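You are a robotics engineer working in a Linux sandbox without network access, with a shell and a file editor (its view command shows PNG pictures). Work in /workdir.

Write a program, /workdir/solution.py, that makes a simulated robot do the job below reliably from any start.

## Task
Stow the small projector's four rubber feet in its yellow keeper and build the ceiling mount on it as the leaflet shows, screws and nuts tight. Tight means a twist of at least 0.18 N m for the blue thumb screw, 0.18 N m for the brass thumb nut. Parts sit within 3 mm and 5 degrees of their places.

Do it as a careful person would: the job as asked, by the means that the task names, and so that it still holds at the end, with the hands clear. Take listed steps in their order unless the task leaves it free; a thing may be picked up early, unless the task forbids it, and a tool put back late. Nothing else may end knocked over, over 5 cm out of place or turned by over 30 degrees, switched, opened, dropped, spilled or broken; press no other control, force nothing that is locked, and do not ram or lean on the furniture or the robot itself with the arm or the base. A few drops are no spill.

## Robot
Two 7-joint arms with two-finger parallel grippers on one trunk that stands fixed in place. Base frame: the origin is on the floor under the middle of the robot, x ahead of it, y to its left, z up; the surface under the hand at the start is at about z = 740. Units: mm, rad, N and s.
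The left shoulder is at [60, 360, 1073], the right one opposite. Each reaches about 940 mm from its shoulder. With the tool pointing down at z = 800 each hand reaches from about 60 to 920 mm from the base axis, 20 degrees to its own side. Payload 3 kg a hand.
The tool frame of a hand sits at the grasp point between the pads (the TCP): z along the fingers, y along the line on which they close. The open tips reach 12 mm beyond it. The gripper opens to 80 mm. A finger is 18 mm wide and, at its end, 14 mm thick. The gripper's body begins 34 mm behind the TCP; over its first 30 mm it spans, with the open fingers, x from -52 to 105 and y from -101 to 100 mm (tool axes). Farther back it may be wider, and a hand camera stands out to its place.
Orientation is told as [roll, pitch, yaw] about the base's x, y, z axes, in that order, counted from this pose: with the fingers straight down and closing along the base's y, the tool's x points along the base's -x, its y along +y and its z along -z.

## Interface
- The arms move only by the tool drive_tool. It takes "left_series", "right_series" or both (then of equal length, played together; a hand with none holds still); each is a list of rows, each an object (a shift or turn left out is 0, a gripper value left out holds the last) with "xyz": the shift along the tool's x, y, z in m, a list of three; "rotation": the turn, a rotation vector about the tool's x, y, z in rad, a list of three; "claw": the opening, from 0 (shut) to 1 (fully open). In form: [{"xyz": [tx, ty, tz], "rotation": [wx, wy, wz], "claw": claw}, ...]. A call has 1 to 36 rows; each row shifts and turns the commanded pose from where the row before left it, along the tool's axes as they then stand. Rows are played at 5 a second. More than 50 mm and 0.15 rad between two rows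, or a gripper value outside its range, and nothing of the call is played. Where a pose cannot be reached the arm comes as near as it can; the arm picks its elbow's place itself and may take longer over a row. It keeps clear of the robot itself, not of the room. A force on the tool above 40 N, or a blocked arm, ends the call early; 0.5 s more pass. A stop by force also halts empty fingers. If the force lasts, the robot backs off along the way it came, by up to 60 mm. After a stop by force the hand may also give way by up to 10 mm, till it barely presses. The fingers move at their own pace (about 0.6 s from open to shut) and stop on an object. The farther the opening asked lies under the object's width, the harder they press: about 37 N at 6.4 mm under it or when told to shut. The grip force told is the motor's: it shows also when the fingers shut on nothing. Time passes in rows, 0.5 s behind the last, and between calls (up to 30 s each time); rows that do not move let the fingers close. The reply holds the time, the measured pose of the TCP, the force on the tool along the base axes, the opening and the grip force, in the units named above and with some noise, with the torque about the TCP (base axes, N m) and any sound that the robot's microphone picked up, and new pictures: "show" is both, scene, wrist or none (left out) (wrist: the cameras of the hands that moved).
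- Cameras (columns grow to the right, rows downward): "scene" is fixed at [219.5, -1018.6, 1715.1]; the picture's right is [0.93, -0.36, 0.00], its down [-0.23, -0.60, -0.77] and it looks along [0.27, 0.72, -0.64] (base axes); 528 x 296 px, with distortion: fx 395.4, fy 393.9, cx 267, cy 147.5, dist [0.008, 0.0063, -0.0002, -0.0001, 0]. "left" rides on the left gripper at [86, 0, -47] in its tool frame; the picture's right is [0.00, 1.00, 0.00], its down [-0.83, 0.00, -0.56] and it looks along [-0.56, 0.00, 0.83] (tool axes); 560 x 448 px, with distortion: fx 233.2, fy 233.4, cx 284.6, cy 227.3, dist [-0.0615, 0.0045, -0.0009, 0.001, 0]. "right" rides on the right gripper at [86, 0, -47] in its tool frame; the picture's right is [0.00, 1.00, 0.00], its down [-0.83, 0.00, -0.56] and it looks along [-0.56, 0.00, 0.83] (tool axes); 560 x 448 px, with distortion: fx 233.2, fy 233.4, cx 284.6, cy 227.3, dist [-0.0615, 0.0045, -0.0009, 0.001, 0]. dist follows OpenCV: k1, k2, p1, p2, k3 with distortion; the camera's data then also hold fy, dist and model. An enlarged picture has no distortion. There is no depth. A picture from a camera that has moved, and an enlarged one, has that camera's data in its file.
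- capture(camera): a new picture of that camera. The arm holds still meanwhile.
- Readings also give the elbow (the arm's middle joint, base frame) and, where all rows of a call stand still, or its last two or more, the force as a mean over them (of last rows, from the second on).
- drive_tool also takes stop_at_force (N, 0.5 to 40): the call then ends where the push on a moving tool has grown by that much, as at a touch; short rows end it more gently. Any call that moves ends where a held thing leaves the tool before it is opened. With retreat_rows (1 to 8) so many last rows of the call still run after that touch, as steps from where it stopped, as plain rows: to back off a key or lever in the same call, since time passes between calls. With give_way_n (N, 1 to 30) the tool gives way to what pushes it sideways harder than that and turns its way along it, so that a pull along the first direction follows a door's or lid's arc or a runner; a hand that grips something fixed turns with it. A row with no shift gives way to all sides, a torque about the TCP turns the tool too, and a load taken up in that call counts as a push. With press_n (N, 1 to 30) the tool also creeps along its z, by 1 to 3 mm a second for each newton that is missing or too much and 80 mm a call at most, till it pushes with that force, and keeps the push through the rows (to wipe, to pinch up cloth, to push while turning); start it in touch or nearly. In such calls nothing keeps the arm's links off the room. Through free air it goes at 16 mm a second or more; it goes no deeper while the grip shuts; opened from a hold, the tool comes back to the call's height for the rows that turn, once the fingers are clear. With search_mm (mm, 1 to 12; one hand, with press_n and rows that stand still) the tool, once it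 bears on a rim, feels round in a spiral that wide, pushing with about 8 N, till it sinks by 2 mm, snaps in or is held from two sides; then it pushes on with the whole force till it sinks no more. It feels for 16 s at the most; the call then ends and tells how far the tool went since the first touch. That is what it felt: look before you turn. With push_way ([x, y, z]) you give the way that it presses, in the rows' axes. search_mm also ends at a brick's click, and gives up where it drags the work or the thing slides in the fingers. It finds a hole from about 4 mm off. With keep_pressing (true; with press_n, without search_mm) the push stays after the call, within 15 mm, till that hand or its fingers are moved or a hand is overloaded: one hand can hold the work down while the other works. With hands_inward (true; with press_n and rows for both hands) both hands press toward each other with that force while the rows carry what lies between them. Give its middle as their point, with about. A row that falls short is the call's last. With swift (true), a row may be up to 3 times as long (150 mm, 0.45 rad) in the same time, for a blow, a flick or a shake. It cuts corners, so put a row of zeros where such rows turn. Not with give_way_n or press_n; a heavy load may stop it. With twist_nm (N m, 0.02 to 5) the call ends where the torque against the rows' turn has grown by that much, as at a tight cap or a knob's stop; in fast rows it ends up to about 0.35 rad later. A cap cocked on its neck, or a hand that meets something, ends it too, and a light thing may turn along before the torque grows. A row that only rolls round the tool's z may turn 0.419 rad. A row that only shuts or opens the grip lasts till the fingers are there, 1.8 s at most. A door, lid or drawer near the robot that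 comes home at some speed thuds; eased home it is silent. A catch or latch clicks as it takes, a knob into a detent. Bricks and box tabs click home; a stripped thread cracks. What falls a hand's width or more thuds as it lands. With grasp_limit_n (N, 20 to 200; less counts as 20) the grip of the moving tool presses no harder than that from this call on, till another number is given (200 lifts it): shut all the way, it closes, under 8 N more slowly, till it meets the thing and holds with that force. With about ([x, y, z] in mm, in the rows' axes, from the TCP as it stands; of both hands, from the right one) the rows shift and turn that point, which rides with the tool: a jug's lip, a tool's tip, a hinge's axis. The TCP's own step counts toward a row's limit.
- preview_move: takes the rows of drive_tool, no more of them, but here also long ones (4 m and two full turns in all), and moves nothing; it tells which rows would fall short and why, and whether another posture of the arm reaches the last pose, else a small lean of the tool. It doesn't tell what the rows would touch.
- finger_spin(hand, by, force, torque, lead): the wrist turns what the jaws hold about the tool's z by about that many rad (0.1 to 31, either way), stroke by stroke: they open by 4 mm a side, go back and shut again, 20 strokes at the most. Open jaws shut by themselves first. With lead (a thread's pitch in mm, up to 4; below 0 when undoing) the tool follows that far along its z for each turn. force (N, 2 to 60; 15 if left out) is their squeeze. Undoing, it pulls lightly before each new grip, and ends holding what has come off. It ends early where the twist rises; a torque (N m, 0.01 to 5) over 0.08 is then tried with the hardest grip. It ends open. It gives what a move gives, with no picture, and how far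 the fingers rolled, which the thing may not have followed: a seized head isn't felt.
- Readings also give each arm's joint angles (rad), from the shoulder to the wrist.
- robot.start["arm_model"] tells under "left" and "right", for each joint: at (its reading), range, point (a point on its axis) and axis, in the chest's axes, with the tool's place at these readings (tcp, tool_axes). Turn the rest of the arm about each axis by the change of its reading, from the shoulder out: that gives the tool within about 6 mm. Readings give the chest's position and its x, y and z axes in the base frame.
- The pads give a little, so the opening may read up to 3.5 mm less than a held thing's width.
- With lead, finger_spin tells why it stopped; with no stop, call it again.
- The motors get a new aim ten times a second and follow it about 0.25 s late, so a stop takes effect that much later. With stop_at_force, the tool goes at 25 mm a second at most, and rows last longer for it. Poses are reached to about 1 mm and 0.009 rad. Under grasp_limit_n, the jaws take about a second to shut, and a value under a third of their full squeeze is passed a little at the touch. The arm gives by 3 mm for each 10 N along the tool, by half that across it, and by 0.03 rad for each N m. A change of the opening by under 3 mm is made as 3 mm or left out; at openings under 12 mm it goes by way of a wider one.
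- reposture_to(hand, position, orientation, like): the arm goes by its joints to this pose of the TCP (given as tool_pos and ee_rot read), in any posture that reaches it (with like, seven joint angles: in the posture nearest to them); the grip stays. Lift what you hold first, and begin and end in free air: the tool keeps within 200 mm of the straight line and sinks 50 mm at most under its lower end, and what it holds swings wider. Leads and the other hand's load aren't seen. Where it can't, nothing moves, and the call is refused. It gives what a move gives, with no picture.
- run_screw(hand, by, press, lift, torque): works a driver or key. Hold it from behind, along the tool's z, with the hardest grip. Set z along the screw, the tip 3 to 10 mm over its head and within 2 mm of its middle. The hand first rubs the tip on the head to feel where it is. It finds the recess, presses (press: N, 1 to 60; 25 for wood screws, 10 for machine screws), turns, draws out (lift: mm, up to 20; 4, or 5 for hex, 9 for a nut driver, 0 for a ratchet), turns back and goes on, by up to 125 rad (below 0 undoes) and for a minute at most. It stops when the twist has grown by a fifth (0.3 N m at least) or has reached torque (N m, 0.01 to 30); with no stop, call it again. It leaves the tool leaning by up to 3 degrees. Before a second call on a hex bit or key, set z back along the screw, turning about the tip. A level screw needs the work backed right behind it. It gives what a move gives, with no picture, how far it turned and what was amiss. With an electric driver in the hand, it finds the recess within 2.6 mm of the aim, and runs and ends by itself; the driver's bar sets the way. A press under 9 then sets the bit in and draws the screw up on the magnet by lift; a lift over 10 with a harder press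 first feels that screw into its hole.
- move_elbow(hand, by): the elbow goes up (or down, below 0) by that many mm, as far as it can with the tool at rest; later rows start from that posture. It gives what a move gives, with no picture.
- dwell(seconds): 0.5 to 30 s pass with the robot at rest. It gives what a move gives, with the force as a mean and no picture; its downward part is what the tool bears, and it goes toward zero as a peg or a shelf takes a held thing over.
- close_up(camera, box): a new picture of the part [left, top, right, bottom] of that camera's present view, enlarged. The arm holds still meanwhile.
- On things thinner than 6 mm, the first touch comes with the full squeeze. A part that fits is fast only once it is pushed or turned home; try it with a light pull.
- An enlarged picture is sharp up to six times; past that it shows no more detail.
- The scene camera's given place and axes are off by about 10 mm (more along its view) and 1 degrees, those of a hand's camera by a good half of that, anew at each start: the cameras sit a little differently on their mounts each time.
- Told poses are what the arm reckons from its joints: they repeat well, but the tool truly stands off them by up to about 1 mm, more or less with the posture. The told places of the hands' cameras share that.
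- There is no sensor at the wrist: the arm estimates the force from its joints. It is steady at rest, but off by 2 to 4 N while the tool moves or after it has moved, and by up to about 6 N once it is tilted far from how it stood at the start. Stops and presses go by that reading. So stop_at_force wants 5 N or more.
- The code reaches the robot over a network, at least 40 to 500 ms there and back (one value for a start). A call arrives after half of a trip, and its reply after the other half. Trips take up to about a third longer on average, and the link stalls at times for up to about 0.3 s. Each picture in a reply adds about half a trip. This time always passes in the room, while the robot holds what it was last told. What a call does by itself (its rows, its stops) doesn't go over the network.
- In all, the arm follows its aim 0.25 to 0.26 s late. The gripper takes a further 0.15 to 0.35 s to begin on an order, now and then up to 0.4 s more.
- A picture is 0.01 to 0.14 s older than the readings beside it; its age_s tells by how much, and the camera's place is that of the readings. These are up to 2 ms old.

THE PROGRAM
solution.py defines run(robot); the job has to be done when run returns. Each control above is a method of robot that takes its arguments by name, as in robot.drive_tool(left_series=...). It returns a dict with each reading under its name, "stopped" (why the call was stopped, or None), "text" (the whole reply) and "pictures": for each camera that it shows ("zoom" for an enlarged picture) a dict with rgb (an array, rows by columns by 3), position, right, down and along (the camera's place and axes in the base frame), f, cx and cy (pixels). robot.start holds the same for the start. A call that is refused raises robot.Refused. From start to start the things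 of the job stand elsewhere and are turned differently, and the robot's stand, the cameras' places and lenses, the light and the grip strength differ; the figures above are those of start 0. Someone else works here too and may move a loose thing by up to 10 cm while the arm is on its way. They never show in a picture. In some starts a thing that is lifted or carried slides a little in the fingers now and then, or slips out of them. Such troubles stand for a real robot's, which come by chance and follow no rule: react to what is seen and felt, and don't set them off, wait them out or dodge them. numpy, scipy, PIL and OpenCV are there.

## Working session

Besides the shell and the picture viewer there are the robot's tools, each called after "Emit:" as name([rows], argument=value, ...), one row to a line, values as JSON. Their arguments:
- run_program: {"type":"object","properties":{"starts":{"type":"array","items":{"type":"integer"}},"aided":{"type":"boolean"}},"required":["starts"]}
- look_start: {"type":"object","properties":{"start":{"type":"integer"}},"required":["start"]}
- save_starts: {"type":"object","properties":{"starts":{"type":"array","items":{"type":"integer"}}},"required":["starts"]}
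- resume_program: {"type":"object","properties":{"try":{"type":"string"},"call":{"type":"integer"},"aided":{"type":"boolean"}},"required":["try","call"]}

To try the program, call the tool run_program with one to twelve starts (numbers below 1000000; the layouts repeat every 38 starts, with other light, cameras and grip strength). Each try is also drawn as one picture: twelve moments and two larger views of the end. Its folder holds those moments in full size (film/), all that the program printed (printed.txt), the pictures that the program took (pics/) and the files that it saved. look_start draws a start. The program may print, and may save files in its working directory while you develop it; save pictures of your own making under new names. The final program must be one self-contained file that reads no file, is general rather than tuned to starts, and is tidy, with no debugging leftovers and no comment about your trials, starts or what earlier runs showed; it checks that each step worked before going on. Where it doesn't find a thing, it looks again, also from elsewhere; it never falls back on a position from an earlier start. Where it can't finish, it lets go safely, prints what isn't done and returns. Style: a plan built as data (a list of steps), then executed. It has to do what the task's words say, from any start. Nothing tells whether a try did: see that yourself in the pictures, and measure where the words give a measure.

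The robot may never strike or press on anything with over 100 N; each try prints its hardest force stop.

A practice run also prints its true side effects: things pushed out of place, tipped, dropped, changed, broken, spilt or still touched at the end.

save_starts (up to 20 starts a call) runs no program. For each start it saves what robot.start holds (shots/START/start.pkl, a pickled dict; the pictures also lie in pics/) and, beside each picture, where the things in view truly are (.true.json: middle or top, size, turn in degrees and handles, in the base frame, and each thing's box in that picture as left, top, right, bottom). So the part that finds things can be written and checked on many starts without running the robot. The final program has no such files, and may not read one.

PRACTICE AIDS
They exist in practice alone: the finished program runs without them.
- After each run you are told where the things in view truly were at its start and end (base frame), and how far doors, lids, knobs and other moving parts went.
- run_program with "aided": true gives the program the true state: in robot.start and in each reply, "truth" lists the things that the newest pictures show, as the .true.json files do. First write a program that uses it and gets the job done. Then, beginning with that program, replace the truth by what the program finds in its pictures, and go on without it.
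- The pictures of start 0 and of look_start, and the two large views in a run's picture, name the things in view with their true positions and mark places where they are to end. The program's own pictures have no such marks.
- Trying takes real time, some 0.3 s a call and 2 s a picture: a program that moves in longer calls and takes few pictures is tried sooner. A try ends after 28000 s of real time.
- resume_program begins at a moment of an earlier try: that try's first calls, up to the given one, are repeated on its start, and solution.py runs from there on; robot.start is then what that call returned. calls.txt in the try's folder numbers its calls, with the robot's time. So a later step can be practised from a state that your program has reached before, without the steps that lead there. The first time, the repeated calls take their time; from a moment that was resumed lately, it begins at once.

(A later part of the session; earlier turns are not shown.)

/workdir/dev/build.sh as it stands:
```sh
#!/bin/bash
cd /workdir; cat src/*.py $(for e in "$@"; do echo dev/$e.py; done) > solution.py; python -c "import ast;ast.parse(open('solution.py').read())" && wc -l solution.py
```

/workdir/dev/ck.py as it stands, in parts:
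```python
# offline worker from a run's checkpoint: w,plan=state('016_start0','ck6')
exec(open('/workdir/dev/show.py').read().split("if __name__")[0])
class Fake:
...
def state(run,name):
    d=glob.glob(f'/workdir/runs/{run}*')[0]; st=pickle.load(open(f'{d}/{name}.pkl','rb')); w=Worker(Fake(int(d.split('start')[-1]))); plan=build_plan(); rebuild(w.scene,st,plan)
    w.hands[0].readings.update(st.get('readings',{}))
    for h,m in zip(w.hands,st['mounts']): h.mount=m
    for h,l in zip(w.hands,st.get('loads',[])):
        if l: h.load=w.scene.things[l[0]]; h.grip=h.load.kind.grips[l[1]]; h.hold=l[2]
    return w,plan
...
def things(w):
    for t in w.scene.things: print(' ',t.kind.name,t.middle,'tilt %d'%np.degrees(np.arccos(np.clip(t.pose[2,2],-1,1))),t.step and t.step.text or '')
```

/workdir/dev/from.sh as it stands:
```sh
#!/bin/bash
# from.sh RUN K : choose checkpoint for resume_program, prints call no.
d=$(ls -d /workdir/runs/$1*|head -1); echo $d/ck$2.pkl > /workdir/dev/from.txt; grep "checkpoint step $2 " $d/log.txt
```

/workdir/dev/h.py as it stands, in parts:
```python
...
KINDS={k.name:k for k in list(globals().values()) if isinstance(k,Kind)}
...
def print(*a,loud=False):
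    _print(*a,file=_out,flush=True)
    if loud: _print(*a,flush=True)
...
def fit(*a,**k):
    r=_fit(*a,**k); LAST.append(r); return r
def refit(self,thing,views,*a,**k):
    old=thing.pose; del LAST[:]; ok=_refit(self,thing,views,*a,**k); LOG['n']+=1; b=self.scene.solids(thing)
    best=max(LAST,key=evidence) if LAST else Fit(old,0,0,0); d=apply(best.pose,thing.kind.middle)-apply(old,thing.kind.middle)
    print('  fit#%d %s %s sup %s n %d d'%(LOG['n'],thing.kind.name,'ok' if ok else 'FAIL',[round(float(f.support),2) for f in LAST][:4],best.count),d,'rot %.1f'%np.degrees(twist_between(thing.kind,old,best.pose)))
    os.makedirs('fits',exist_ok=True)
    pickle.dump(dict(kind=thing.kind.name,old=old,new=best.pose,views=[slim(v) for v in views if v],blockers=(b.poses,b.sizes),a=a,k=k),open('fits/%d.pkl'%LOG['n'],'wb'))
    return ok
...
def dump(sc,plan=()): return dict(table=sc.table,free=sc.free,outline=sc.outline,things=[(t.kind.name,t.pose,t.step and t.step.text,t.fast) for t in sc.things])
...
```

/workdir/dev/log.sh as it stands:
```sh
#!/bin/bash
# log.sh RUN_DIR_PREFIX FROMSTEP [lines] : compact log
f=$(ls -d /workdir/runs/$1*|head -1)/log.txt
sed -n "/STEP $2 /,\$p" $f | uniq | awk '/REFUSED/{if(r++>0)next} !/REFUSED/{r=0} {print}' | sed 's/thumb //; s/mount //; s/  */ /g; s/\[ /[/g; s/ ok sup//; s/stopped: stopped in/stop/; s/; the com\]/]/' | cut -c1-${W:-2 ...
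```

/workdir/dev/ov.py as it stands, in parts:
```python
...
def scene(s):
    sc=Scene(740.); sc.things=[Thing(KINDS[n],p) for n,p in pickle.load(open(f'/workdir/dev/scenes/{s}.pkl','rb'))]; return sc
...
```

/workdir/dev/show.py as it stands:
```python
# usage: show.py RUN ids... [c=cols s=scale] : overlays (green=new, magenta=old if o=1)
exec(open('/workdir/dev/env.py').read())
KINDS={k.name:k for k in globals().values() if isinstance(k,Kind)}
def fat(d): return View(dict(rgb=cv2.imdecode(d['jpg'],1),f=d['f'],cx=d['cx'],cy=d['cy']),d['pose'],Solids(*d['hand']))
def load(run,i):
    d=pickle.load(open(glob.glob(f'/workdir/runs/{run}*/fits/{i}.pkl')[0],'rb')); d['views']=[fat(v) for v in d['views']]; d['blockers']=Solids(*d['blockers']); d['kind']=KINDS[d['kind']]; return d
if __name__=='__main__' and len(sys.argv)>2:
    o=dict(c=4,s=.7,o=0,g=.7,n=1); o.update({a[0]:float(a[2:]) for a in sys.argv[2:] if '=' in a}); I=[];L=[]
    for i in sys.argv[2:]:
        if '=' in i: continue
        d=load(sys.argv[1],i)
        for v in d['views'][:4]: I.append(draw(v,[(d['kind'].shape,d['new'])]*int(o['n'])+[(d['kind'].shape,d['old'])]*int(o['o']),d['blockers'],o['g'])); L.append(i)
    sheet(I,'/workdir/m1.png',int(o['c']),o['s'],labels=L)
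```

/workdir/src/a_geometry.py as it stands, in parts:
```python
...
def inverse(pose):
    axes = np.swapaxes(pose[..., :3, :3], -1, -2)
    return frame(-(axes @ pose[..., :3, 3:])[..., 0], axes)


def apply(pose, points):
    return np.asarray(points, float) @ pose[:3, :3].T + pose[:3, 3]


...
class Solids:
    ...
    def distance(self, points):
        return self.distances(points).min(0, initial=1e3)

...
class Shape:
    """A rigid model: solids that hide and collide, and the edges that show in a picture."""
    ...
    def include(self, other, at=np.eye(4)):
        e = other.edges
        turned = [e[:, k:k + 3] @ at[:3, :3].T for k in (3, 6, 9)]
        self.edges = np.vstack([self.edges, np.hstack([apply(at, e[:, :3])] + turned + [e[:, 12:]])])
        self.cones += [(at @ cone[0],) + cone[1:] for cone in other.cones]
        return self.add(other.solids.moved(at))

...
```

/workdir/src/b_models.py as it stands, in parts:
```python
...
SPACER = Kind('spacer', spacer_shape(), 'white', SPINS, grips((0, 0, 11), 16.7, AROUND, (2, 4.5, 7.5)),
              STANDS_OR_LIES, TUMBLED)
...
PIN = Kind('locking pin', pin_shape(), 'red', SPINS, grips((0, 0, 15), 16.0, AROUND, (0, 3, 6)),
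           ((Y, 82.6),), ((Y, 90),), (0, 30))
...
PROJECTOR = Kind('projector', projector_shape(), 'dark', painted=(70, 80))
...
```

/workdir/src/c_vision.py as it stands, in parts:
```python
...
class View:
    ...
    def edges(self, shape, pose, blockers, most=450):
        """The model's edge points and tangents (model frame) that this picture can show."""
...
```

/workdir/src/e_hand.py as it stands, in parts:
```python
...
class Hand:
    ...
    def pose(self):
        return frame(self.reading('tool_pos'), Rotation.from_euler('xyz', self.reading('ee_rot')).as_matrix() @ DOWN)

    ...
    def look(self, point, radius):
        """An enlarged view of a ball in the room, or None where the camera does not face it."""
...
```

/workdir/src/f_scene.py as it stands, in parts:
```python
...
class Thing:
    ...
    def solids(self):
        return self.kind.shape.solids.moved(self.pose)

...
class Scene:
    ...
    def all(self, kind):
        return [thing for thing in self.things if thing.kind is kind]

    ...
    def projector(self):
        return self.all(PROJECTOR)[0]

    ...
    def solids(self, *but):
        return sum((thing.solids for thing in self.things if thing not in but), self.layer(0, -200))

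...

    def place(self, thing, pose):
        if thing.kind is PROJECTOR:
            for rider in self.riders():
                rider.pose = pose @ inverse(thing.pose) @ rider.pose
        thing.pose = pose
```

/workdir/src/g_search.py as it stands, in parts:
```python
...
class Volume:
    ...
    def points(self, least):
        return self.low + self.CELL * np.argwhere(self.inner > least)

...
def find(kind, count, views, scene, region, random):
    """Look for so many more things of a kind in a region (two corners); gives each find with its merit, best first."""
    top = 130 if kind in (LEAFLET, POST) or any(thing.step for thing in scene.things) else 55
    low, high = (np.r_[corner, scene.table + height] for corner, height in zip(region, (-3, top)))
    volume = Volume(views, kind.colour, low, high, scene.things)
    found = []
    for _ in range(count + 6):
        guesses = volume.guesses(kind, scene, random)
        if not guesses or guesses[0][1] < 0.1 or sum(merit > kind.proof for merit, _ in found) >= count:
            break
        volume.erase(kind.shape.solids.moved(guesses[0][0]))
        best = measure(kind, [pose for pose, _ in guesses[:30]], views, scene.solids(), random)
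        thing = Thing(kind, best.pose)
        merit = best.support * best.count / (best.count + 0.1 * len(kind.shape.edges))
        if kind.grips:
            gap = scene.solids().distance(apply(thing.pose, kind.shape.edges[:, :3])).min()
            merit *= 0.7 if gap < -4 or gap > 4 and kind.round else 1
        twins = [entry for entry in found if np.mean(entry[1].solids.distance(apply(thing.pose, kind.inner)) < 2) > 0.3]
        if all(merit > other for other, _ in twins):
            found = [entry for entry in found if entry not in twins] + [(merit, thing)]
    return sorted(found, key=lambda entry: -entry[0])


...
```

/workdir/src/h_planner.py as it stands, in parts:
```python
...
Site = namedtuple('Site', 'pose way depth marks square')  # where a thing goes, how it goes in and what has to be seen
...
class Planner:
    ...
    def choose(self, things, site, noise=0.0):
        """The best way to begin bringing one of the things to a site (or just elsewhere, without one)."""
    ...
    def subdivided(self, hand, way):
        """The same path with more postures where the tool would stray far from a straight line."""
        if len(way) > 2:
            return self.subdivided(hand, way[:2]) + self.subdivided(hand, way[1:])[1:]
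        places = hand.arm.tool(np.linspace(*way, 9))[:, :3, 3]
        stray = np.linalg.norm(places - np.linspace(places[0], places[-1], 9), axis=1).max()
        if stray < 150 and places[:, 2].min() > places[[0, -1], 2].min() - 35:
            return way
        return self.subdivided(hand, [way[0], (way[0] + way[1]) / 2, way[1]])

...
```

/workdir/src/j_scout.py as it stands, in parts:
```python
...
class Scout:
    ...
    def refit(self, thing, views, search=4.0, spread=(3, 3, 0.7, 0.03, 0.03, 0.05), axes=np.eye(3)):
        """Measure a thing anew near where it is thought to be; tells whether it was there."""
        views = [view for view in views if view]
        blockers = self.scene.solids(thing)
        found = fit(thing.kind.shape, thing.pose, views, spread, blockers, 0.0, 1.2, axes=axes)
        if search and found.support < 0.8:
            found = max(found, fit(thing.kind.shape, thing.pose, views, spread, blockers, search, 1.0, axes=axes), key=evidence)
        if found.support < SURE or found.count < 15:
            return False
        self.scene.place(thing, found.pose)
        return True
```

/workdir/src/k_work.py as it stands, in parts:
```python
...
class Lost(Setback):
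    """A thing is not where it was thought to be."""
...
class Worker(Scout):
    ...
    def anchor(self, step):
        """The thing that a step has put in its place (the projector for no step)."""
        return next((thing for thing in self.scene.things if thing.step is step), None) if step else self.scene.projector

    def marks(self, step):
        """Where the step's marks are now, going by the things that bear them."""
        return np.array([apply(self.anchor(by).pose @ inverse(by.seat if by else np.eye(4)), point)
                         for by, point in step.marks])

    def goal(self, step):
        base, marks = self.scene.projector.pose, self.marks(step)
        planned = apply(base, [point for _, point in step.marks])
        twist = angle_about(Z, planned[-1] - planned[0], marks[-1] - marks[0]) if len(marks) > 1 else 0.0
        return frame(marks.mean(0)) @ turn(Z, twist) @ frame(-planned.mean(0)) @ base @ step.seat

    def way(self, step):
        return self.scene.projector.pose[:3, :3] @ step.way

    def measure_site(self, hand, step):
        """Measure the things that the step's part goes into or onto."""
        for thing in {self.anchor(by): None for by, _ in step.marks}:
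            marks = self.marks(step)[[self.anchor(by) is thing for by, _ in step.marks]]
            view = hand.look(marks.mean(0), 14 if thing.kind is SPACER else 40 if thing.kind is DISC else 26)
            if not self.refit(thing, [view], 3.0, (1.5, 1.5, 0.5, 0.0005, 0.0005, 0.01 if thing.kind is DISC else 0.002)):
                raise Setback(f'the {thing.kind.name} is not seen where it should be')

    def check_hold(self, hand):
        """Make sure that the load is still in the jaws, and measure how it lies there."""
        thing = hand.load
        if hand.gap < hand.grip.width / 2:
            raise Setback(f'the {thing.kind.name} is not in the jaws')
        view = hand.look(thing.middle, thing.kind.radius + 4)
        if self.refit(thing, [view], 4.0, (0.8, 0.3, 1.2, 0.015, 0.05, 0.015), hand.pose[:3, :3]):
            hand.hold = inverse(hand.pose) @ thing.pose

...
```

```bash
cd /workdir && python - <<'E'
import re
p='src/h_planner.py'; s=open(p).read()
s=s.replace("""        if stray < 150 and places[:, 2].min() > places[[0, -1], 2].min() - 35:""","""        if stray < 150 and places[:, 2].min() > places[[0, -1], 2].min() - 35 and np.abs(way[1] - way[0]).max() < 2.6:""")
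open(p,'w').write(s)
p='src/g_search.py'; s=open(p).read()
s=s.replace("""            gap = scene.solids().distance(apply(thing.pose, kind.shape.edges[:, :3])).min()
            merit *= 0.7 if gap < -4 or gap > 4 and kind.round else 1""","""            points = apply(thing.pose, kind.shape.edges[:, :3])
            sunk, afloat = points[:, 2].min() < scene.table - 4, kind.round and scene.solids().distance(points).min() > 4
            merit *= 0.7 if sunk or afloat else 1""")
open(p,'w').write(s)
E
python - <<'E'
exec(open('/workdir/dev/ck.py').read())
w,plan=state('017_start1','ck13'); things(w); print(w.scene.projector.pose)
E
head -40 runs/017_start1/log.txt | cut -c1-200
```

```text
  projector [625.79   3.58 787.07] tilt 0 
  rubber foot [554.91 -15.09 830.54] tilt 0 stow rubber foot 3 in the keeper
  rubber foot [554.99 -51.37 830.59] tilt 0 stow rubber foot 4 in the keeper
  rubber foot [554.76  21.73 830.61] tilt 0 stow rubber foot 2 in the keeper
  rubber foot [554.31  56.87 830.79] tilt 0 stow rubber foot 1 in the keeper
  leaflet [968.64  15.15 872.69] tilt 0 
  mount disc [ 904.2  -364.13  762.74] tilt 0 
  mount arm [636.17  84.04 846.03] tilt 0 lay arm 2 on its spacers
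  mount arm [638.59 -73.86 845.94] tilt 0 lay arm 1 on its spacers
  drop post [860.84 305.57 783.91] tilt 0 
  screw tray [ 636.2  -285.72  755.62] tilt 0 
  arm tray [614.68 256.66 751.53] tilt 0 
  post stand [825.19 225.22 748.13] tilt 0 
  thumb screw [ 743.37 -197.57  752.72] tilt 90 
  thumb screw [564.06 102.39 846.61] tilt 0 screw in thumb screw 3
  thumb screw [709.2  -95.78 845.35] tilt 0 screw in thumb screw 1
  thumb screw [564.98 -96.65 845.37] tilt 0 screw in thumb screw 2
  thumb nut [ 635.81 -429.2   747.81] tilt 1 
  thumb nut [ 544.56 -222.28  752.85] tilt 88 
  spacer [710.47 -95.82 837.45] tilt 0 set spacer 1 in its socket
  spacer [707.8  105.33 838.64] tilt 0 set spacer 4 in its socket
  spacer [564.25 104.35 838.8 ] tilt 0 set spacer 3 in its socket
  spacer [565.22 -96.93 837.62] tilt 0 set spacer 2 in its socket
[[  0.01   1.     0.   636.93]
 [ -1.     0.01   0.     3.68]
 [  0.    -0.     1.   740.07]
 [  0.     0.     0.     1.  ]]
  calibrated 7 7 [ 0.78 -1.04 -0.12  0.24  0.04  0.05] [637.55   3.97 738.91] -89.61
  calibrated 7 7 [ 1.42  0.72 -5.89  0.27  0.14 -0.14] [637.83   4.54 739.54] -89.70
  find#1 leaflet x1 60v 3s 0.78(968,15,872 0°)
  find#2 mount disc x1 60v 2s 0.73(904,-364,762 0°)
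  find#3 mount arm x2 60v 3s 0.84(661,326,761 11°) 0.84(624,221,763 0°)
  find#4 drop post x1 60v 2s 0.80(860,305,783 0°)
  find#5 screw tray x1 60v 6s 0.75(636,-285,755 0°) 0.37(613,260,753 0°)
  find#6 arm tray x1 60v 2s 0.73(614,256,751 0°)
  find#7 post stand x1 60v 1s 0.74(825,225,748 0°)
  find#8 locking pin x1 60v 11s 0.49(600,-337,762 88°) 0.35(608,-342,740 88°)
  find#9 thumb screw x4 60v 3s 0.82(743,-197,752 90°) 0.79(735,-426,752 89°) 0.75(509,-368,752 89°) 0.70(668,-276,760 90°)
  find#10 thumb nut x2 60v 2s 0.81(635,-429,747 1°) 0.77(544,-222,752 88°)
  find#11 spacer x4 60v 3s 0.80(561,-406,749 0°) 0.79(557,-157,749 0°) 0.78(769,-119,748 0°) 0.75(475,-207,749 0°) 0.24(671,508,784 92°)
  find#12 locking pin x1 4v 5s 0.48(600,-337,762 89°) 0.42(597,-354,738 86°)
  find#13 locking pin x1 4v 1s 0.49(600,-337,762 88°)
  find#14 locking pin x1 4v 2s 0.48(600,-337,763 89°)
  find#15 locking pin x1 60v 11s 0.52(600,-337,763 89°) 0.20(598,-373,742 94°)
  find#16 locking pin x1 4v 3s 0.49(600,-337,763 89°) 0.31(524,-380,726 11°)
  find#17 locking pin x1 4v 4s 0.48(600,-337,763 89°)
== checkpoint step 0 call 251 t 301.3 cpu 67
STEP 0 stow rubber foot 1 in the keeper
 transfer left [709.09 104.68 836.55] -> [554.96  57.76 821.23] True lean [0. 0.]
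  fit#1 rubber foot ok sup [0.83] n 70 d [0.41 0.54 0.53] rot 0.6
   gap 14.6
  fit#2 rubber foot ok sup [0.63, 0.62] n 49 d [ 0.58 -0.74 -0.19] rot 1.3
  fit#3 projector ok sup [0.67, 0.48] n 237 d [-0.05  0.16  0.45] rot 0.0
  fit#4 rubber foot ok sup [0.71, 0.71] n 48 d [ 0.33 -0.33 -0.41] rot 1.1
   lowered: off [ 0.2  -0.25 -0.05] F [ 0.9 -2.5  5. ]
  fit#5 rubber foot ok sup [0.75, 0.75] n 80 d [-0.76  0.81  0.5 ] rot 1.1
   seat: out 3.45 aside 0.81 angle 0.9
   pressed: sunk 3.12 [-8.4  7.4 32.4]
  fit#6 rubber foot ok sup [0.87] n 55 d [ 0.83 -0.64  0.39] rot 0.5
   seat: out 0.39 aside 0.28 angle 0.5
== checkpoint step 1 call 278 t 335.3 cpu 68
STEP 1 stow rubber foot 2 in the keeper
 transfer left [565.04 103.98 837.  ] -> [555.14  21.91 821.67] True lean [0. 0.]
  fit#7 rubber foot ok sup [0.87] n 68 d [-0.21  0.59  0.37] rot 0.4
   gap 14.6
  fit#8 rubber foot ok sup [0.66, 0.66] n 46 d [ 0.2  -0.89 -0.37] rot 1.2
  fit#9 projector ok sup [0.67, 0.67] n 246 d [ 0.12 -0.06  0.13] rot 0.0
```

View /workdir/runs/017_start1/film.png

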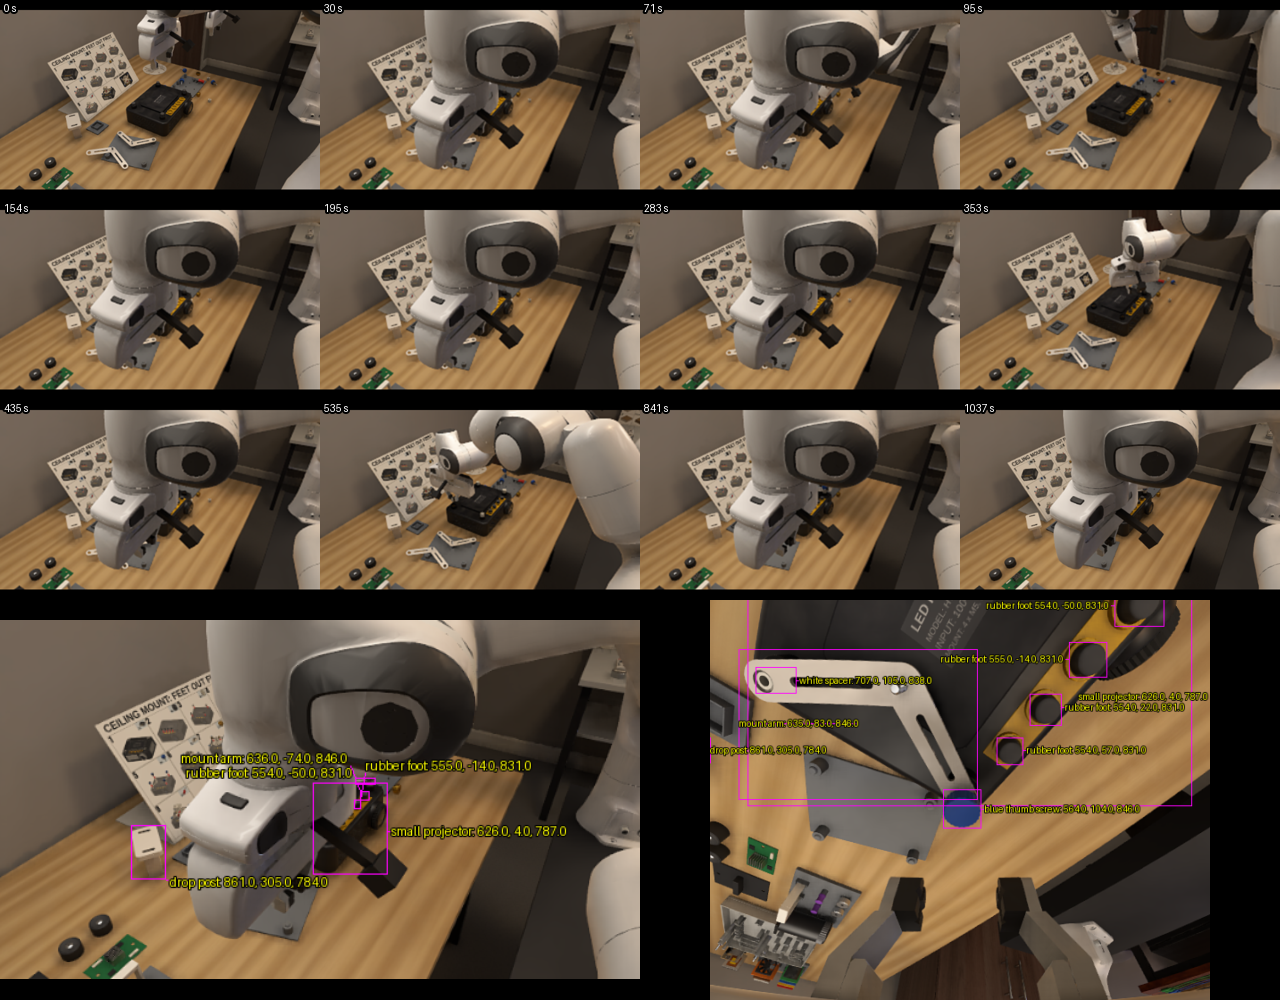

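```bash
cd /workdir && cat > dev/x2.py <<'E'
_restore=restore
def restore(robot,plan):
    w,k=_restore(robot,plan)
    if k==13:
        w.scene.things.append(Thing(PIN,pickle.load(open('/workdir/runs/017_start1/finds/8.pkl','rb'))['found'][0][1])); k=14
    return w,k
E
dev/from.sh 017_start1 13; dev/build.sh h x2
python - <<'E'
exec(open('/workdir/dev/ck.py').read())
w,plan=state('017_start1','ck13')
w.scene.things.append(Thing(PIN,pickle.load(open('/workdir/runs/017_start1/finds/8.pkl','rb'))['found'][0][1]))
for step in plan[14:]:
    t=time.time()
    try:
        loose=[t for t in w.scene.all(step.kind) if not t.step]
        for leg in range(4):
            thing,tr=w.planner.choose(loose,Site(w.goal(step),w.way(step),step.depth,w.marks(step),step.square))
            print(step.text,tr.hand.side,thing.middle,tr.site.pose[:3,3],tr.final,np.degrees(np.arccos([-(p @ tr.grip.tool)[2, 2] for p in (tr.source, tr.site.pose)])),'%.1f'%(time.time()-t))
            thing.pose=tr.site.pose
            if tr.final: thing.step=step; break
    except Setback as e:
        print(step.text,e); loose[0].pose=w.goal(step); loose[0].step=step
E
```

```text
== checkpoint step 13 call 593 t 1036.8 cpu 79
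1991 solution.py
lay the disc on the studs right [ 904.2  -364.13  762.74] [637.23   5.15 851.33] True [29.92 30.  ] 0.1
screw on thumb nut 1 right [ 635.81 -429.2   747.81] [638.28 -51.85 851.18] True [1.27 0.  ] 0.2
screw on thumb nut 2 left [ 544.56 -222.28  752.85] [635.91 113.68 820.06] False [44.11 45.  ] 1.3
screw on thumb nut 2 left [635.91 113.68 828.01] [636.17  62.16 851.47] True [0. 0.] 1.4
set the drop post in the clevis left [860.84 305.57 783.91] [637.23   5.16 851.33] True [ 9.97 10.  ] 0.1
push the locking pin in right [ 600.55 -337.86  762.87] [378.97 113.13 748.16] False [4.67 7.4 ] 1.0
push the locking pin in right [375.   120.   747.12] [378.97 113.13 748.16] False [7.6 7.6] 1.9
push the locking pin in right [375.   120.   747.12] [378.97 113.13 748.16] False [7.6 7.6] 2.9
push the locking pin in right [375.   120.   747.12] [378.97 113.13 748.16] False [7.6 7.6] 3.8
```

Emit:
resume_program(try="017_start1", call=593)

```text
start 1: the program ran to its end; ended at 1128 s after 149 calls; force stops 0; side effects: cm disc is still touched; picture: runs/020_start1/film.png
truly, at the start (base frame, mm): small projector middle [627.0, 5.0, 787.0], turned -90.0 degrees; rubber foot middle [565.0, 104.0, 838.0], turned -90.0 degrees; rubber foot middle [709.0, 105.0, 838.0], turned -90.0 degrees; rubber foot middle [566.0, -96.0, 838.0], turned -90.0 degrees; rubber foot middle [710.0, -95.0, 838.0], turned -90.0 degrees; white spacer middle [770.0, -119.0, 749.0], turned -173.0 degrees; white spacer middle [558.0, -157.0, 749.0], turned 108.0 degrees; white spacer middle [476.0, -206.0, 749.0], turned -3.0 degrees; white spacer middle [561.0, -405.0, 749.0], turned -168.0 degrees; mount arm middle [661.0, 327.0, 762.0], turned 103.0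 degrees; mount arm middle [624.0, 222.0, 764.0], turned -74.0 degrees; mount disc middle [904.0, -364.0, 764.0], turned 151.0 degrees; drop post middle [861.0, 305.0, 784.0], turned 146.0 degrees; red locking pin middle [601.0, -337.0, 764.0], turned -90.0 degrees; blue thumb screw middle [735.0, -426.0, 753.0], turned -21.0 degrees; blue thumb screw middle [510.0, -367.0, 753.0], turned 147.0 degrees
truly, at the end (base frame, mm): small projector middle [625.0, 4.0, 787.0], turned -89.0 degrees; rubber foot middle [553.0, 22.0, 831.0], turned -59.0 degrees; rubber foot middle [553.0, 57.0, 831.0], turned -75.0 degrees; rubber foot middle [554.0, -50.0, 831.0], turned -119.0 degrees; rubber foot middle [554.0, -14.0, 831.0], turned -104.0 degrees; white spacer middle [706.0, 105.0, 838.0], turned -158.0 degrees; white spacer middle [565.0, -97.0, 838.0], turned 23.0 degrees; white spacer middle [708.0, -94.0, 838.0], turned -113.0 degrees; mount arm middle [635.0, 82.0, 846.0], turned 91.0 degrees; mount arm middle [636.0, -74.0, 846.0], turned -89.0 degrees; mount disc middle [636.0, -38.0, 911.0], turned -90.0 degrees; drop post middle [861.0, 305.0, 784.0], turned 146.0 degrees; red locking pin middle [601.0, -337.0, 764.0], turned -90.0 degrees; blue thumb screw middle [563.0, 104.0, 846.0], turned 107.0 degrees; blue thumb screw middle [709.0, -95.0, 846.0], turned -90.0 degrees; blue thumb screw middle [565.0, -96.0, 846.0], turned -88.0 degrees
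ABORT at 14 Setback('it went wrong too often')
```

```bash
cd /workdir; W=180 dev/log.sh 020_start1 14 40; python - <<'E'
import re
print([l for l in open('/workdir/runs/020_start1/log.txt') if 'fit#' in l][:8])
E
```

```text
STEP 14 lay the disc on the studs
 transfer right [904.2 -364.13 762.74] -> [637.23 5.15 851.33] True lean [29.92 30. ]
 fit#82 disc [0.86] n 440 d [0.09 0.09 -0.36] rot 0.3
 gap 37.2
 fit#83 disc [0.85] n 406 d [-0.01 0.22 0.47] rot 0.2
 fit#84 arm [0.84] n 295 d [-2.09 -0.24 -0.05] rot 0.4
 fit#85 arm FAIL sup [0.0, 0.0] n 0 d [0. 0. 0.] rot 0.0
lay the disc on the studs: the arm is not seen where it should be
 (sb1 call 607)
 transfer right [636.36 48.02 910.57] -> [636.11 5.03 851.3 ] True lean [29.94 30. ]
 fit#86 arm [0.88] n 300 d [-0.3 0.15 -0.28] rot 0.1
 fit#87 arm FAIL sup [0.0, 0.0] n 0 d [0. 0. 0.] rot 0.0
lay the disc on the studs: the arm is not seen where it should be
 (sb2 call 611)
 transfer right [636.52 48.12 910.87] -> [635.95 5.11 851.16] True lean [29.94 30. ]
 fit#88 arm [0.87] n 297 d [0.01 -0.25 -0.13] rot 0.0
 fit#89 arm FAIL sup [0.0, 0.0] n 0 d [0. 0. 0.] rot 0.0
lay the disc on the studs: the arm is not seen where it should be
 (sb3 call 615)
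 transfer right [636.52 48.12 910.87] -> [635.95 4.98 851.1 ] True lean [29.94 30. ]
 fit#90 arm [0.87] n 297 d [0. -0.13 -0.09] rot 0.0
 fit#91 arm FAIL sup [0.0, 0.0] n 0 d [0. 0. 0.] rot 0.0
lay the disc on the studs: the arm is not seen where it should be
 (sb4 call 619)
 transfer right [636.52 48.22 910.87] -> [635.95 4.91 851.05] True lean [29.94 30. ]
 fit#92 arm [0.88] n 297 d [0.01 0.06 -0.07] rot 0.0
 fit#93 arm FAIL sup [0.0, 0.0] n 0 d [0. 0. 0.] rot 0.0
lay the disc on the studs: the arm is not seen where it should be
 (sb5 call 623)
 transfer right [636.52 48.22 910.87] -> [635.96 4.94 851.02] True lean [29.94 30. ]
 REFUSED after 625 reposture_to was refused: it found no way there; nothing moved right [0.73 0.89 0. 0.93 -0.39 1.69 -0.82] -> [0.24 0.34 0.2 1.91 0.61 0.76 1.57] [636.4 49.5 988.
 fit#94 arm FAIL sup [0.0, 0.0] n 0 d [0. 0. 0.] rot 0.0
lay the disc on the studs: the arm is not seen where it should be
 (sb6 call 630)
 transfer right [635.88 -38.2 910.47] -> [635.96 4.94 851.02] True lean [30.05 30. ]
 fit#95 arm FAIL sup [0.0, 0.0] n 0 d [0. 0. 0.] rot 0.0
lay the disc on the studs: the arm is not seen where it should be
 (sb7 call 633)
 transfer right [635.88 -38.2 910.47] -> [635.96 4.94 851.02] True lean [30.05 30. ]
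 REFUSED after 635 reposture_to was refused: it found no way there; nothing moved right [0.26 0.34 0.18 1.91 0.62 0.77 1.56] -> [0.73 0.89 0.01 0.92 -0.39 1.7 -0.81] [635.7 -41. 98
['  fit#82 mount disc ok sup [0.86] n 440 d [ 0.09  0.09 -0.36] rot 0.3\n', '  fit#83 mount disc ok sup [0.85] n 406 d [-0.01  0.22  0.47] rot 0.2\n', '  fit#84 mount arm ok sup [0.84] n 295 d [-2.09 -0.24 -0.05] rot 0.4\n', '  fit#85 mount arm FAIL sup [0.0, 0.0] n 0 d [0. 0. 0.] rot 0.0\n', '  fit#86 mount arm ok sup [0.88] n 300 d [-0.3   0.15 -0.28] rot 0.1\n', '  fit#87 mount arm FAIL sup [0.0, 0.0] n 0 d [0. 0. 0.] rot 0.0\n', '  fit#88 mount arm ok sup [0.87] n 297 d [ 0.01 -0.25 -0.13] rot 0.0\n', '  fit#89 mount arm FAIL sup [0.0, 0.0] n 0 d [0. 0. 0.] rot 0.0\n']
```

```bash
cd /workdir && W=170 dev/log.sh 017_start0 8 75; grep -n "seat:" runs/017_start1/log.txt | sed -n 9,14p
```

```text
STEP 8 lay arm 1 on its spacers
 transfer left [621.77 210.64 757.29] -> [615.86 2.9 847.75] True lean [19.41 0.01]
 fit#46 arm [0.8] n 450 d [-0.28 -0.12 0.29] rot 0.1
 gap 5.0
 fit#47 arm [0.86] n 346 d [-0.21 0.28 0.24] rot 0.3
 fit#48 spacer [0.86] n 144 d [0.09 -0.13 0.09] rot 0.0
 fit#49 spacer [0.79, 0.79] n 150 d [-0.05 0.02 0.15] rot 0.0
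 fit#50 arm [0.86] n 348 d [0.03 0. 0.09] rot 0.1
 lowered: off [0.13 -0.03 0.6 ] F [0.1 0.8 2.9]
 fit#51 arm [0.86] n 450 d [0.17 0.1 -0.2 ] rot 0.7
 seat: out 0.39 aside 0.34 angle 0.5
== checkpoint step 9 call 464 t 660.0 cpu 78
STEP 9 lay arm 2 on its spacers
 transfer left [633.59 389.42 751.02] -> [728.26 4.35 848.39] True lean [19.26 0.01]
 fit#52 arm [0.82] n 450 d [0.09 -0.87 0.52] rot 0.4
 gap 5.0
 fit#53 arm [0.85] n 351 d [0.1 0.24 0.42] rot 0.2
 fit#54 spacer [0.75, 0.75] n 149 d [-0.25 0.49 0.03] rot 0.0
 fit#55 spacer [0.74, 0.74] n 144 d [0.35 0.13 0.13] rot 0.0
 fit#56 arm [0.79, 0.79] n 351 d [-0.01 -0. 0. ] rot 0.1
 lowered: off [0.2 -0.42 -0.28] F [-0.5 -0.2 1.3]
 fit#57 arm [0.74, 0.74] n 450 d [-0.12 0.09 0.21] rot 0.3
 seat: out -0.07 aside 0.31 angle 0.3
== checkpoint step 10 call 484 t 688.4 cpu 78
STEP 10 screw in screw 1
 transfer right [549.24 -241.64 760.24] -> [572.63 -69.63 847.77] True lean [29.92 60. ]
 fit#58 screw [0.58, 0.58] n 250 d [0.19 -0.26 0.17] rot 0.4
 gap 24.5
 fit#59 screw [0.59, 0.59] n 253 d [0.12 -0.24 -0.63] rot 0.8
 [494 reposture_to stopped: stopped (right hand): the held thing left the tool; the commanded pose is now the measured one]
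screw in screw 1: the right arm was stopped: stopped (right hand): the held thing left the tool; the commanded pose is now the measured one
 (sb2 call 494)
 find#18 screw x1 4v 1s 0.72(472,-118,752 90°)
 transfer right [684.97 -436.62 752.07] -> [572.63 -69.63 847.77] True lean [30.5 60.01]
 fit#60 screw [0.6, 0.7] n 218 d [1. 0.23 0.67] rot 0.2
 gap 24.2
 fit#61 screw [0.68, 0.68] n 236 d [0.06 -0.12 -0.49] rot 0.2
 fit#62 spacer [0.93] n 33 d [-0.29 0.37 -0. ] rot 0.0
 fit#63 screw [0.64, 0.64] n 237 d [-0.27 0.43 0.16] rot 0.2
 lowered: off [0.55 -0.46 1.04] F [-0.4 0.6 5.2]
 fit#64 screw [0.52, 0.72] n 149 d [0.19 -1.34 -0.81] rot 0.8
 seat: out 3.43 aside 1.94 angle 0.9
 fit#65 screw [0.63, 0.63] n 115 d [-0.71 1.15 -0.14] rot 0.5
 [533 finger_spin stopped: the twist at the wrist rose to the torque asked for]
 TEXT[533] stops so far: 1, the hardest at 40 N | fingers rolled: 8.098 | strokes: 7
 spin dz -1.20 [0.1 0.4 -1. ] 39.4
 fit#66 screw [0.59, 0.59] n 114 d [0.08 0.31 0.63] rot 0.2
 seat: out 0.63 aside 0.35 angle 0.5
== checkpoint step 11 call 537 t 826.5 cpu 82
STEP 11 screw in screw 2
screw in screw 2: no way is found to move the thumb screw
 (sb3 call 537)
screw in screw 2: no way is found to move the thumb screw
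 (sb4 call 537)
screw in screw 2: no way is found to move the thumb screw
 (sb5 call 537)
screw in screw 2: no way is found to move the thumb screw
 (sb6 call 537)
screw in screw 2: no way is found to move the thumb screw
 (sb7 call 537)
screw in screw 2: no way is found to move the thumb screw
 (sb8 call 537)
screw in screw 2: no way is found to move the thumb screw
 (sb9 call 537)
screw in screw 2: no way is found to move the thumb screw
 (sb10 call 537)
screw in screw 2: no way is found to move the thumb screw
 (sb11 call 537)
screw in screw 2: no way is found to move the thumb screw
 (sb12 call 537)
screw in screw 2: no way is found to move the thumb screw
 (sb13 call 537)
screw in screw 2: no way is found to move the thumb screw
 (sb14 call 537)
screw in screw 2: no way is found to move the thumb screw
86:   seat: out -0.31 aside 0.55 angle 0.2
97:   seat: out -0.24 aside 0.33 angle 0.1
134:   seat: out 0.01 aside 0.29 angle 0.5
153:   seat: out 0.05 aside 0.73 angle 0.4
165:   seat: out 0.33 aside 0.09 angle 0.3
177:   seat: out 0.14 aside 0.62 angle 0.5
```

```bash
cd /workdir && mkdir -p bak/c5a && cp src/* bak/c5a/ && python - <<'E'
p='src/f_scene.py'; s=open(p).read()
s=s.replace('''    def place(self, thing, pose):''','''    def assembly(self):
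        """The projector with what has been built onto it, as one model."""
        shape = Shape().include(PROJECTOR.shape)
        for thing in self.things:
            if thing.step:
                shape.include(thing.kind.shape, inverse(self.projector.pose) @ thing.pose)
        return shape

    def place(self, thing, pose):''')
open(p,'w').write(s)
p='src/j_scout.py'; s=open(p).read()
s=s.replace('''        views = [view for view in views if view]
        blockers = self.scene.solids(thing)
        found = fit(thing.kind.shape, thing.pose, views, spread, blockers, 0.0, 1.2, axes=axes)
        if search and found.support < 0.8:
            found = max(found, fit(thing.kind.shape, thing.pose, views, spread, blockers, search, 1.0, axes=axes), key=evidence)
''','''        views = [view for view in views if view]
        shape, blockers = thing.kind.shape, self.scene.solids(thing)
        if thing.kind is PROJECTOR:
            shape, blockers = self.scene.assembly(), self.scene.solids(thing, *(t for t in self.scene.things if t.step))
        found = fit(shape, thing.pose, views, spread, blockers, 0.0, 1.2, axes=axes)
        if search and found.support < 0.8:
            found = max(found, fit(shape, thing.pose, views, spread, blockers, search, 1.0, axes=axes), key=evidence)
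''')
open(p,'w').write(s)
p='src/k_work.py'; s=open(p).read()
a=s.index('    def measure_site'); b=s.index('    def check_hold')
s=s[:a]+'''    def measure_site(self, hand, step):
        """Measure the projector as it is built so far, then what can be seen of the things that bear the step's marks."""
        projector, marks = self.scene.projector, self.marks(step)
        views = [hand.look(mark, 14 if by and by.kind is SPACER else 26) for mark, (by, _) in zip(marks, step.marks)]
        wide = hand.look(marks.mean(0), 90)
        if not self.refit(projector, views + [wide], 4.0, (1.5, 1.5, 0.5, 0.0005, 0.0005, 0.004)):
            raise Lost(projector)
        for view, (by, _) in zip(views, step.marks):
            if by:
                self.refit(self.anchor(by), [view], 2.0, (0.7, 0.7, 0.3, 0.0005, 0.0005, 0.002))

'''+s[b:]
open(p,'w').write(s)
p='dev/h.py'; s=open(p).read()
s=s.replace("b=self.scene.solids(thing)\n","b=self.scene.solids(thing,*[t for t in self.scene.things if t.step and thing.kind is PROJECTOR])\n")
s=s.replace("pickle.dump(dict(kind=thing.kind.name,old=old,","pickle.dump(dict(parts=[(t.kind.name,inverse(thing.pose)@t.pose) for t in self.scene.things if t.step and thing.kind is PROJECTOR],kind=thing.kind.name,old=old,")
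open(p,'w').write(s)
p='dev/show.py'; s=open(p).read()
s=s.replace("d['kind']=KINDS[d['kind']]; return d","d['kind']=KINDS[d['kind']]; d['shape']=Shape().include(d['kind'].shape); [d['shape'].include(KINDS[n].shape,T) for n,T in d.get('parts',[])]; return d").replace("[(d['kind'].shape,d['new'])]","[(d['shape'],d['new'])]").replace("[(d['kind'].shape,d['old'])]","[(d['shape'],d['old'])]")
open(p,'w').write(s)
E
dev/build.sh h x2
```

```text
2004 solution.py
```

Emit:
resume_program(try="017_start1", call=593)

```text
start 1: the program ran to its end; ended at 1788 s after 365 calls; force stops 0; side effects: none; picture: runs/021_start1/film.png
truly, at the start (base frame, mm): small projector middle [627.0, 5.0, 787.0], turned -90.0 degrees; rubber foot middle [565.0, 104.0, 838.0], turned -90.0 degrees; rubber foot middle [709.0, 105.0, 838.0], turned -90.0 degrees; rubber foot middle [566.0, -96.0, 838.0], turned -90.0 degrees; rubber foot middle [710.0, -95.0, 838.0], turned -90.0 degrees; white spacer middle [770.0, -119.0, 749.0], turned -173.0 degrees; white spacer middle [558.0, -157.0, 749.0], turned 108.0 degrees; white spacer middle [476.0, -206.0, 749.0], turned -3.0 degrees; white spacer middle [561.0, -405.0, 749.0], turned -168.0 degrees; mount arm middle [661.0, 327.0, 762.0], turned 103.0 degrees; mount arm middle [624.0, 222.0, 764.0], turned -74.0 degrees; mount disc middle [904.0, -364.0, 764.0], turned 151.0 degrees; drop post middle [861.0, 305.0, 784.0], turned 146.0 degrees; red locking pin middle [601.0, -337.0, 764.0], turned -90.0 degrees; blue thumb screw middle [735.0, -426.0, 753.0], turned -21.0 degrees; blue thumb screw middle [510.0, -367.0, 753.0], turned 147.0 degrees
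truly, at the end (base frame, mm): small projector middle [665.0, 8.0, 787.0], turned -99.0 degrees; rubber foot middle [597.0, 37.0, 831.0], turned -69.0 degrees; rubber foot middle [603.0, 72.0, 831.0], turned -84.0 degrees; rubber foot middle [586.0, -34.0, 831.0], turned -129.0 degrees; rubber foot middle [592.0, 2.0, 831.0], turned -113.0 degrees; white spacer middle [619.0, 116.0, 838.0], turned -9.0 degrees; white spacer middle [761.0, 95.0, 838.0], turned -166.0 degrees; white spacer middle [589.0, -82.0, 838.0], turned 14.0 degrees; white spacer middle [731.0, -103.0, 838.0], turned -123.0 degrees; mount arm middle [687.0, 84.0, 846.0], turned 82.0 degrees; mount arm middle [663.0, -71.0, 846.0], turned -98.0 degrees; mount disc middle [674.0, 8.0, 872.0], turned 81.0 degrees; drop post middle [861.0, 305.0, 784.0], turned 146.0 degrees; red locking pin middle [601.0, -337.0, 764.0], turned -90.0 degrees; blue thumb screw middle [620.0, 117.0, 846.0], turned 98.0 degrees; blue thumb screw middle [731.0, -103.0, 846.0], turned -99.0 degrees
ABORT at 16 Setback('it went wrong too often')
```

```bash
cd /workdir && W=170 dev/log.sh 021_start1 14 75
```

```text
STEP 14 lay the disc on the studs
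 transfer right [904.2 -364.13 762.74] -> [637.23 5.15 851.33] True lean [29.92 30. ]
 fit#82 disc [0.86] n 440 d [0.09 0.09 -0.36] rot 0.3
 gap 37.2
 fit#83 disc [0.83] n 407 d [0. 0.21 0.61] rot 0.2
 fit#84 projector [0.81] n 426 d [-2.5 -0.43 -0.12] rot 0.5
 fit#85 arm [0.88] n 297 d [-0.14 0.06 -0.03] rot 0.0
 fit#86 arm FAIL sup [0.0, 0.0] n 0 d [0. 0. 0.] rot 0.0
 fit#87 disc [0.8, 0.8] n 407 d [0.04 -0.01 0.12] rot 0.1
 lowered: off [0.04 0.09 -1.04] F [0. -2.9 -6.2]
 fit#88 disc [0.83] n 436 d [0.2 0.12 0.05] rot 0.3
 seat: out -0.99 aside 0.33 angle 0.4
== checkpoint step 15 call 616 t 1046.6 cpu 1
STEP 15 screw on nut 1
 transfer right [635.81 -429.2 747.81] -> [636.14 -52.1 851.03] True lean [1.27 0. ]
 fit#89 nut [0.43, 0.46] n 165 d [-0.57 0.38 0.05] rot 1.3
 gap 26.2
 fit#90 nut [0.46, 0.46] n 180 d [-0.38 -0.32 0.05] rot 1.0
 fit#91 projector [0.43, 0.47] n 420 d [-0.33 -0.49 -0.17] rot 0.3
 fit#92 arm [0.65, 0.65] n 122 d [0.02 -0.34 -0.08] rot 0.0
 fit#93 nut [0.45, 0.46] n 181 d [-0.01 -0.31 0.17] rot 0.3
 lowered: off [0.15 -0.75 -1.44] F [-4.1 -1.7 -2.2]
 TEXT[634] fingers rolled: 18.85 | strokes: 7
 spin dz -1.40 [-1.8 -2.7 -1.2] 41.0
 TEXT[635] fingers rolled: 15.533 | strokes: 6
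 spin dz -3.50 [-1.8 -3.1 -2.2] 40.8
 [636 finger_spin stopped: the twist at the wrist rose to the torque asked for]
 TEXT[636] fingers rolled: 6.353 | strokes: 5
 spin dz -4.50 [-1.7 -2.1 -1.5] 40.0
 fit#94 nut [0.51, 0.51] n 165 d [-0.51 0.73 0.2 ] rot 0.8
 seat: out 0.19 aside 0.30 angle 1.0
== checkpoint step 16 call 640 t 1240.8 cpu 2
STEP 16 screw on nut 2
 transfer left [544.56 -222.28 752.85] -> [632.56 112.81 819.78] False lean [44.11 45. ]
 fit#95 nut [0.54, 0.65] n 198 d [0.06 0.39 0.5 ] rot 2.2
 gap 26.0
 fit#96 nut [0.43, 0.49] n 211 d [0.69 -0.15 -0.29] rot 1.7
 fit#97 nut [0.53, 0.53] n 211 d [0.07 -0.4 0. ] rot 0.2
 lowered: off [-0.4 0.41 0.7 ] F [-1.4 2.5 3.5]
 fit#98 nut [0.68, 0.64] n 198 d [-0.22 -0.96 -0.1 ] rot 0.2
 transfer left [631.93 112.22 828.33] -> [633.07 61.29 851.18] True lean [0.03 0. ]
 fit#99 nut [0.53, 0.53] n 165 d [0.03 1.21 0.13] rot 1.3
 gap 26.2
 fit#100 nut [0.44, 0.45] n 179 d [-0.05 0.64 0.11] rot 1.0
 fit#101 projector [0.45, 0.45] n 386 d [-0.41 -0.05 -0.2 ] rot 0.1
 fit#102 arm [0.36, 0.61] n 119 d [2.11 -0.68 0.16] rot 0.0
 fit#103 nut [0.48, 0.48] n 179 d [-0.08 0.31 0.25] rot 0.1
 lowered: off [-0.13 0.75 -0.57] F [-2.3 1.9 0.7]
 [679 finger_spin stopped: the grip shut on nothing]
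 TEXT[679] fingers rolled: 2.967 | strokes: 2
 spin dz -7.00 [-1.2 1.5 0.7] 0.0
 [680 finger_spin stopped: the jaws are shut, and hold nothing]
 TEXT[680] fingers rolled: 0.0 | strokes: 0
 spin dz -7.00 [-1.1 1.4 0.7] 0.0
 [681 finger_spin stopped: the jaws are shut, and hold nothing]
 TEXT[681] fingers rolled: 0.0 | strokes: 0
 spin dz -7.00 [-1.1 1.4 0.5] 0.0
 [682 finger_spin stopped: the jaws are shut, and hold nothing]
 TEXT[682] fingers rolled: 0.0 | strokes: 0
 spin dz -7.00 [-1.1 1.5 0.9] 0.0
 fit#104 nut FAIL sup [0.12, 0.17] n 165 d [-4.06 -1.06 -0.08] rot 0.7
screw on nut 2: the thumb nut is not seen where it should be
 (sb1 call 685)
 find#18 nut x1 4v 1s 0.72(678,-47,859 1°)
 transfer left [678.26 -47.22 859.77] -> [634.67 60.58 851.14] True lean [1.62 0. ]
 fit#105 nut [0.48, 0.41] n 165 d [0.16 -0.1 0.08] rot 1.9
 [704 drive_tool stop row 6 (left hand): TOUCH; the comm]
screw on nut 2: the thumb nut or something else was in the way of the fingers
 (sb2 call 705)
 find#19 nut x1 4v 1s 0.76(678,-48,858 0°)
 transfer left [678.11 -48.25 858.29] -> [634.67 60.58 851.14] True lean [0.75 0. ]
 fit#106 nut [0.49, 0.49] n 165 d [-0.28 0.48 0.51] rot 0.3
 gap 26.2
 [728 drive_tool stop row 5 (left hand): the held thing left the tool; the commanded pose is now the measured one]
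screw on nut 2: lifting the thumb nut was stop row 5 (left hand): the held thing left the tool; the commanded pose is now the measured one
```

```bash
cd /workdir && python dev/show.py 021 84 89 90 91 92 93 94 101 102 103 104 c=5 s=.55; sed -n 670,690p runs/021_start1/calls.txt | cut -c1-220
```

```text
670 1281.9 s close_up
671 1282.9 s reposture_to
672 1284.1 s reposture_to
673 1284.2 s close_up
674 1284.4 s close_up
675 1284.8 s close_up
676 1285.7 s drive_tool
677 1286.9 s drive_tool
678 1287.9 s drive_tool
679 1341.8 s finger_spin
680 1343.9 s finger_spin
681 1346.0 s finger_spin
682 1348.1 s finger_spin
683 1349.3 s drive_tool
684 1350.9 s drive_tool
685 1351.0 s close_up
686 1352.1 s reposture_to
687 1354.7 s reposture_to
688 1357.3 s reposture_to
689 1358.4 s dwell
690 1358.5 s close_up
```

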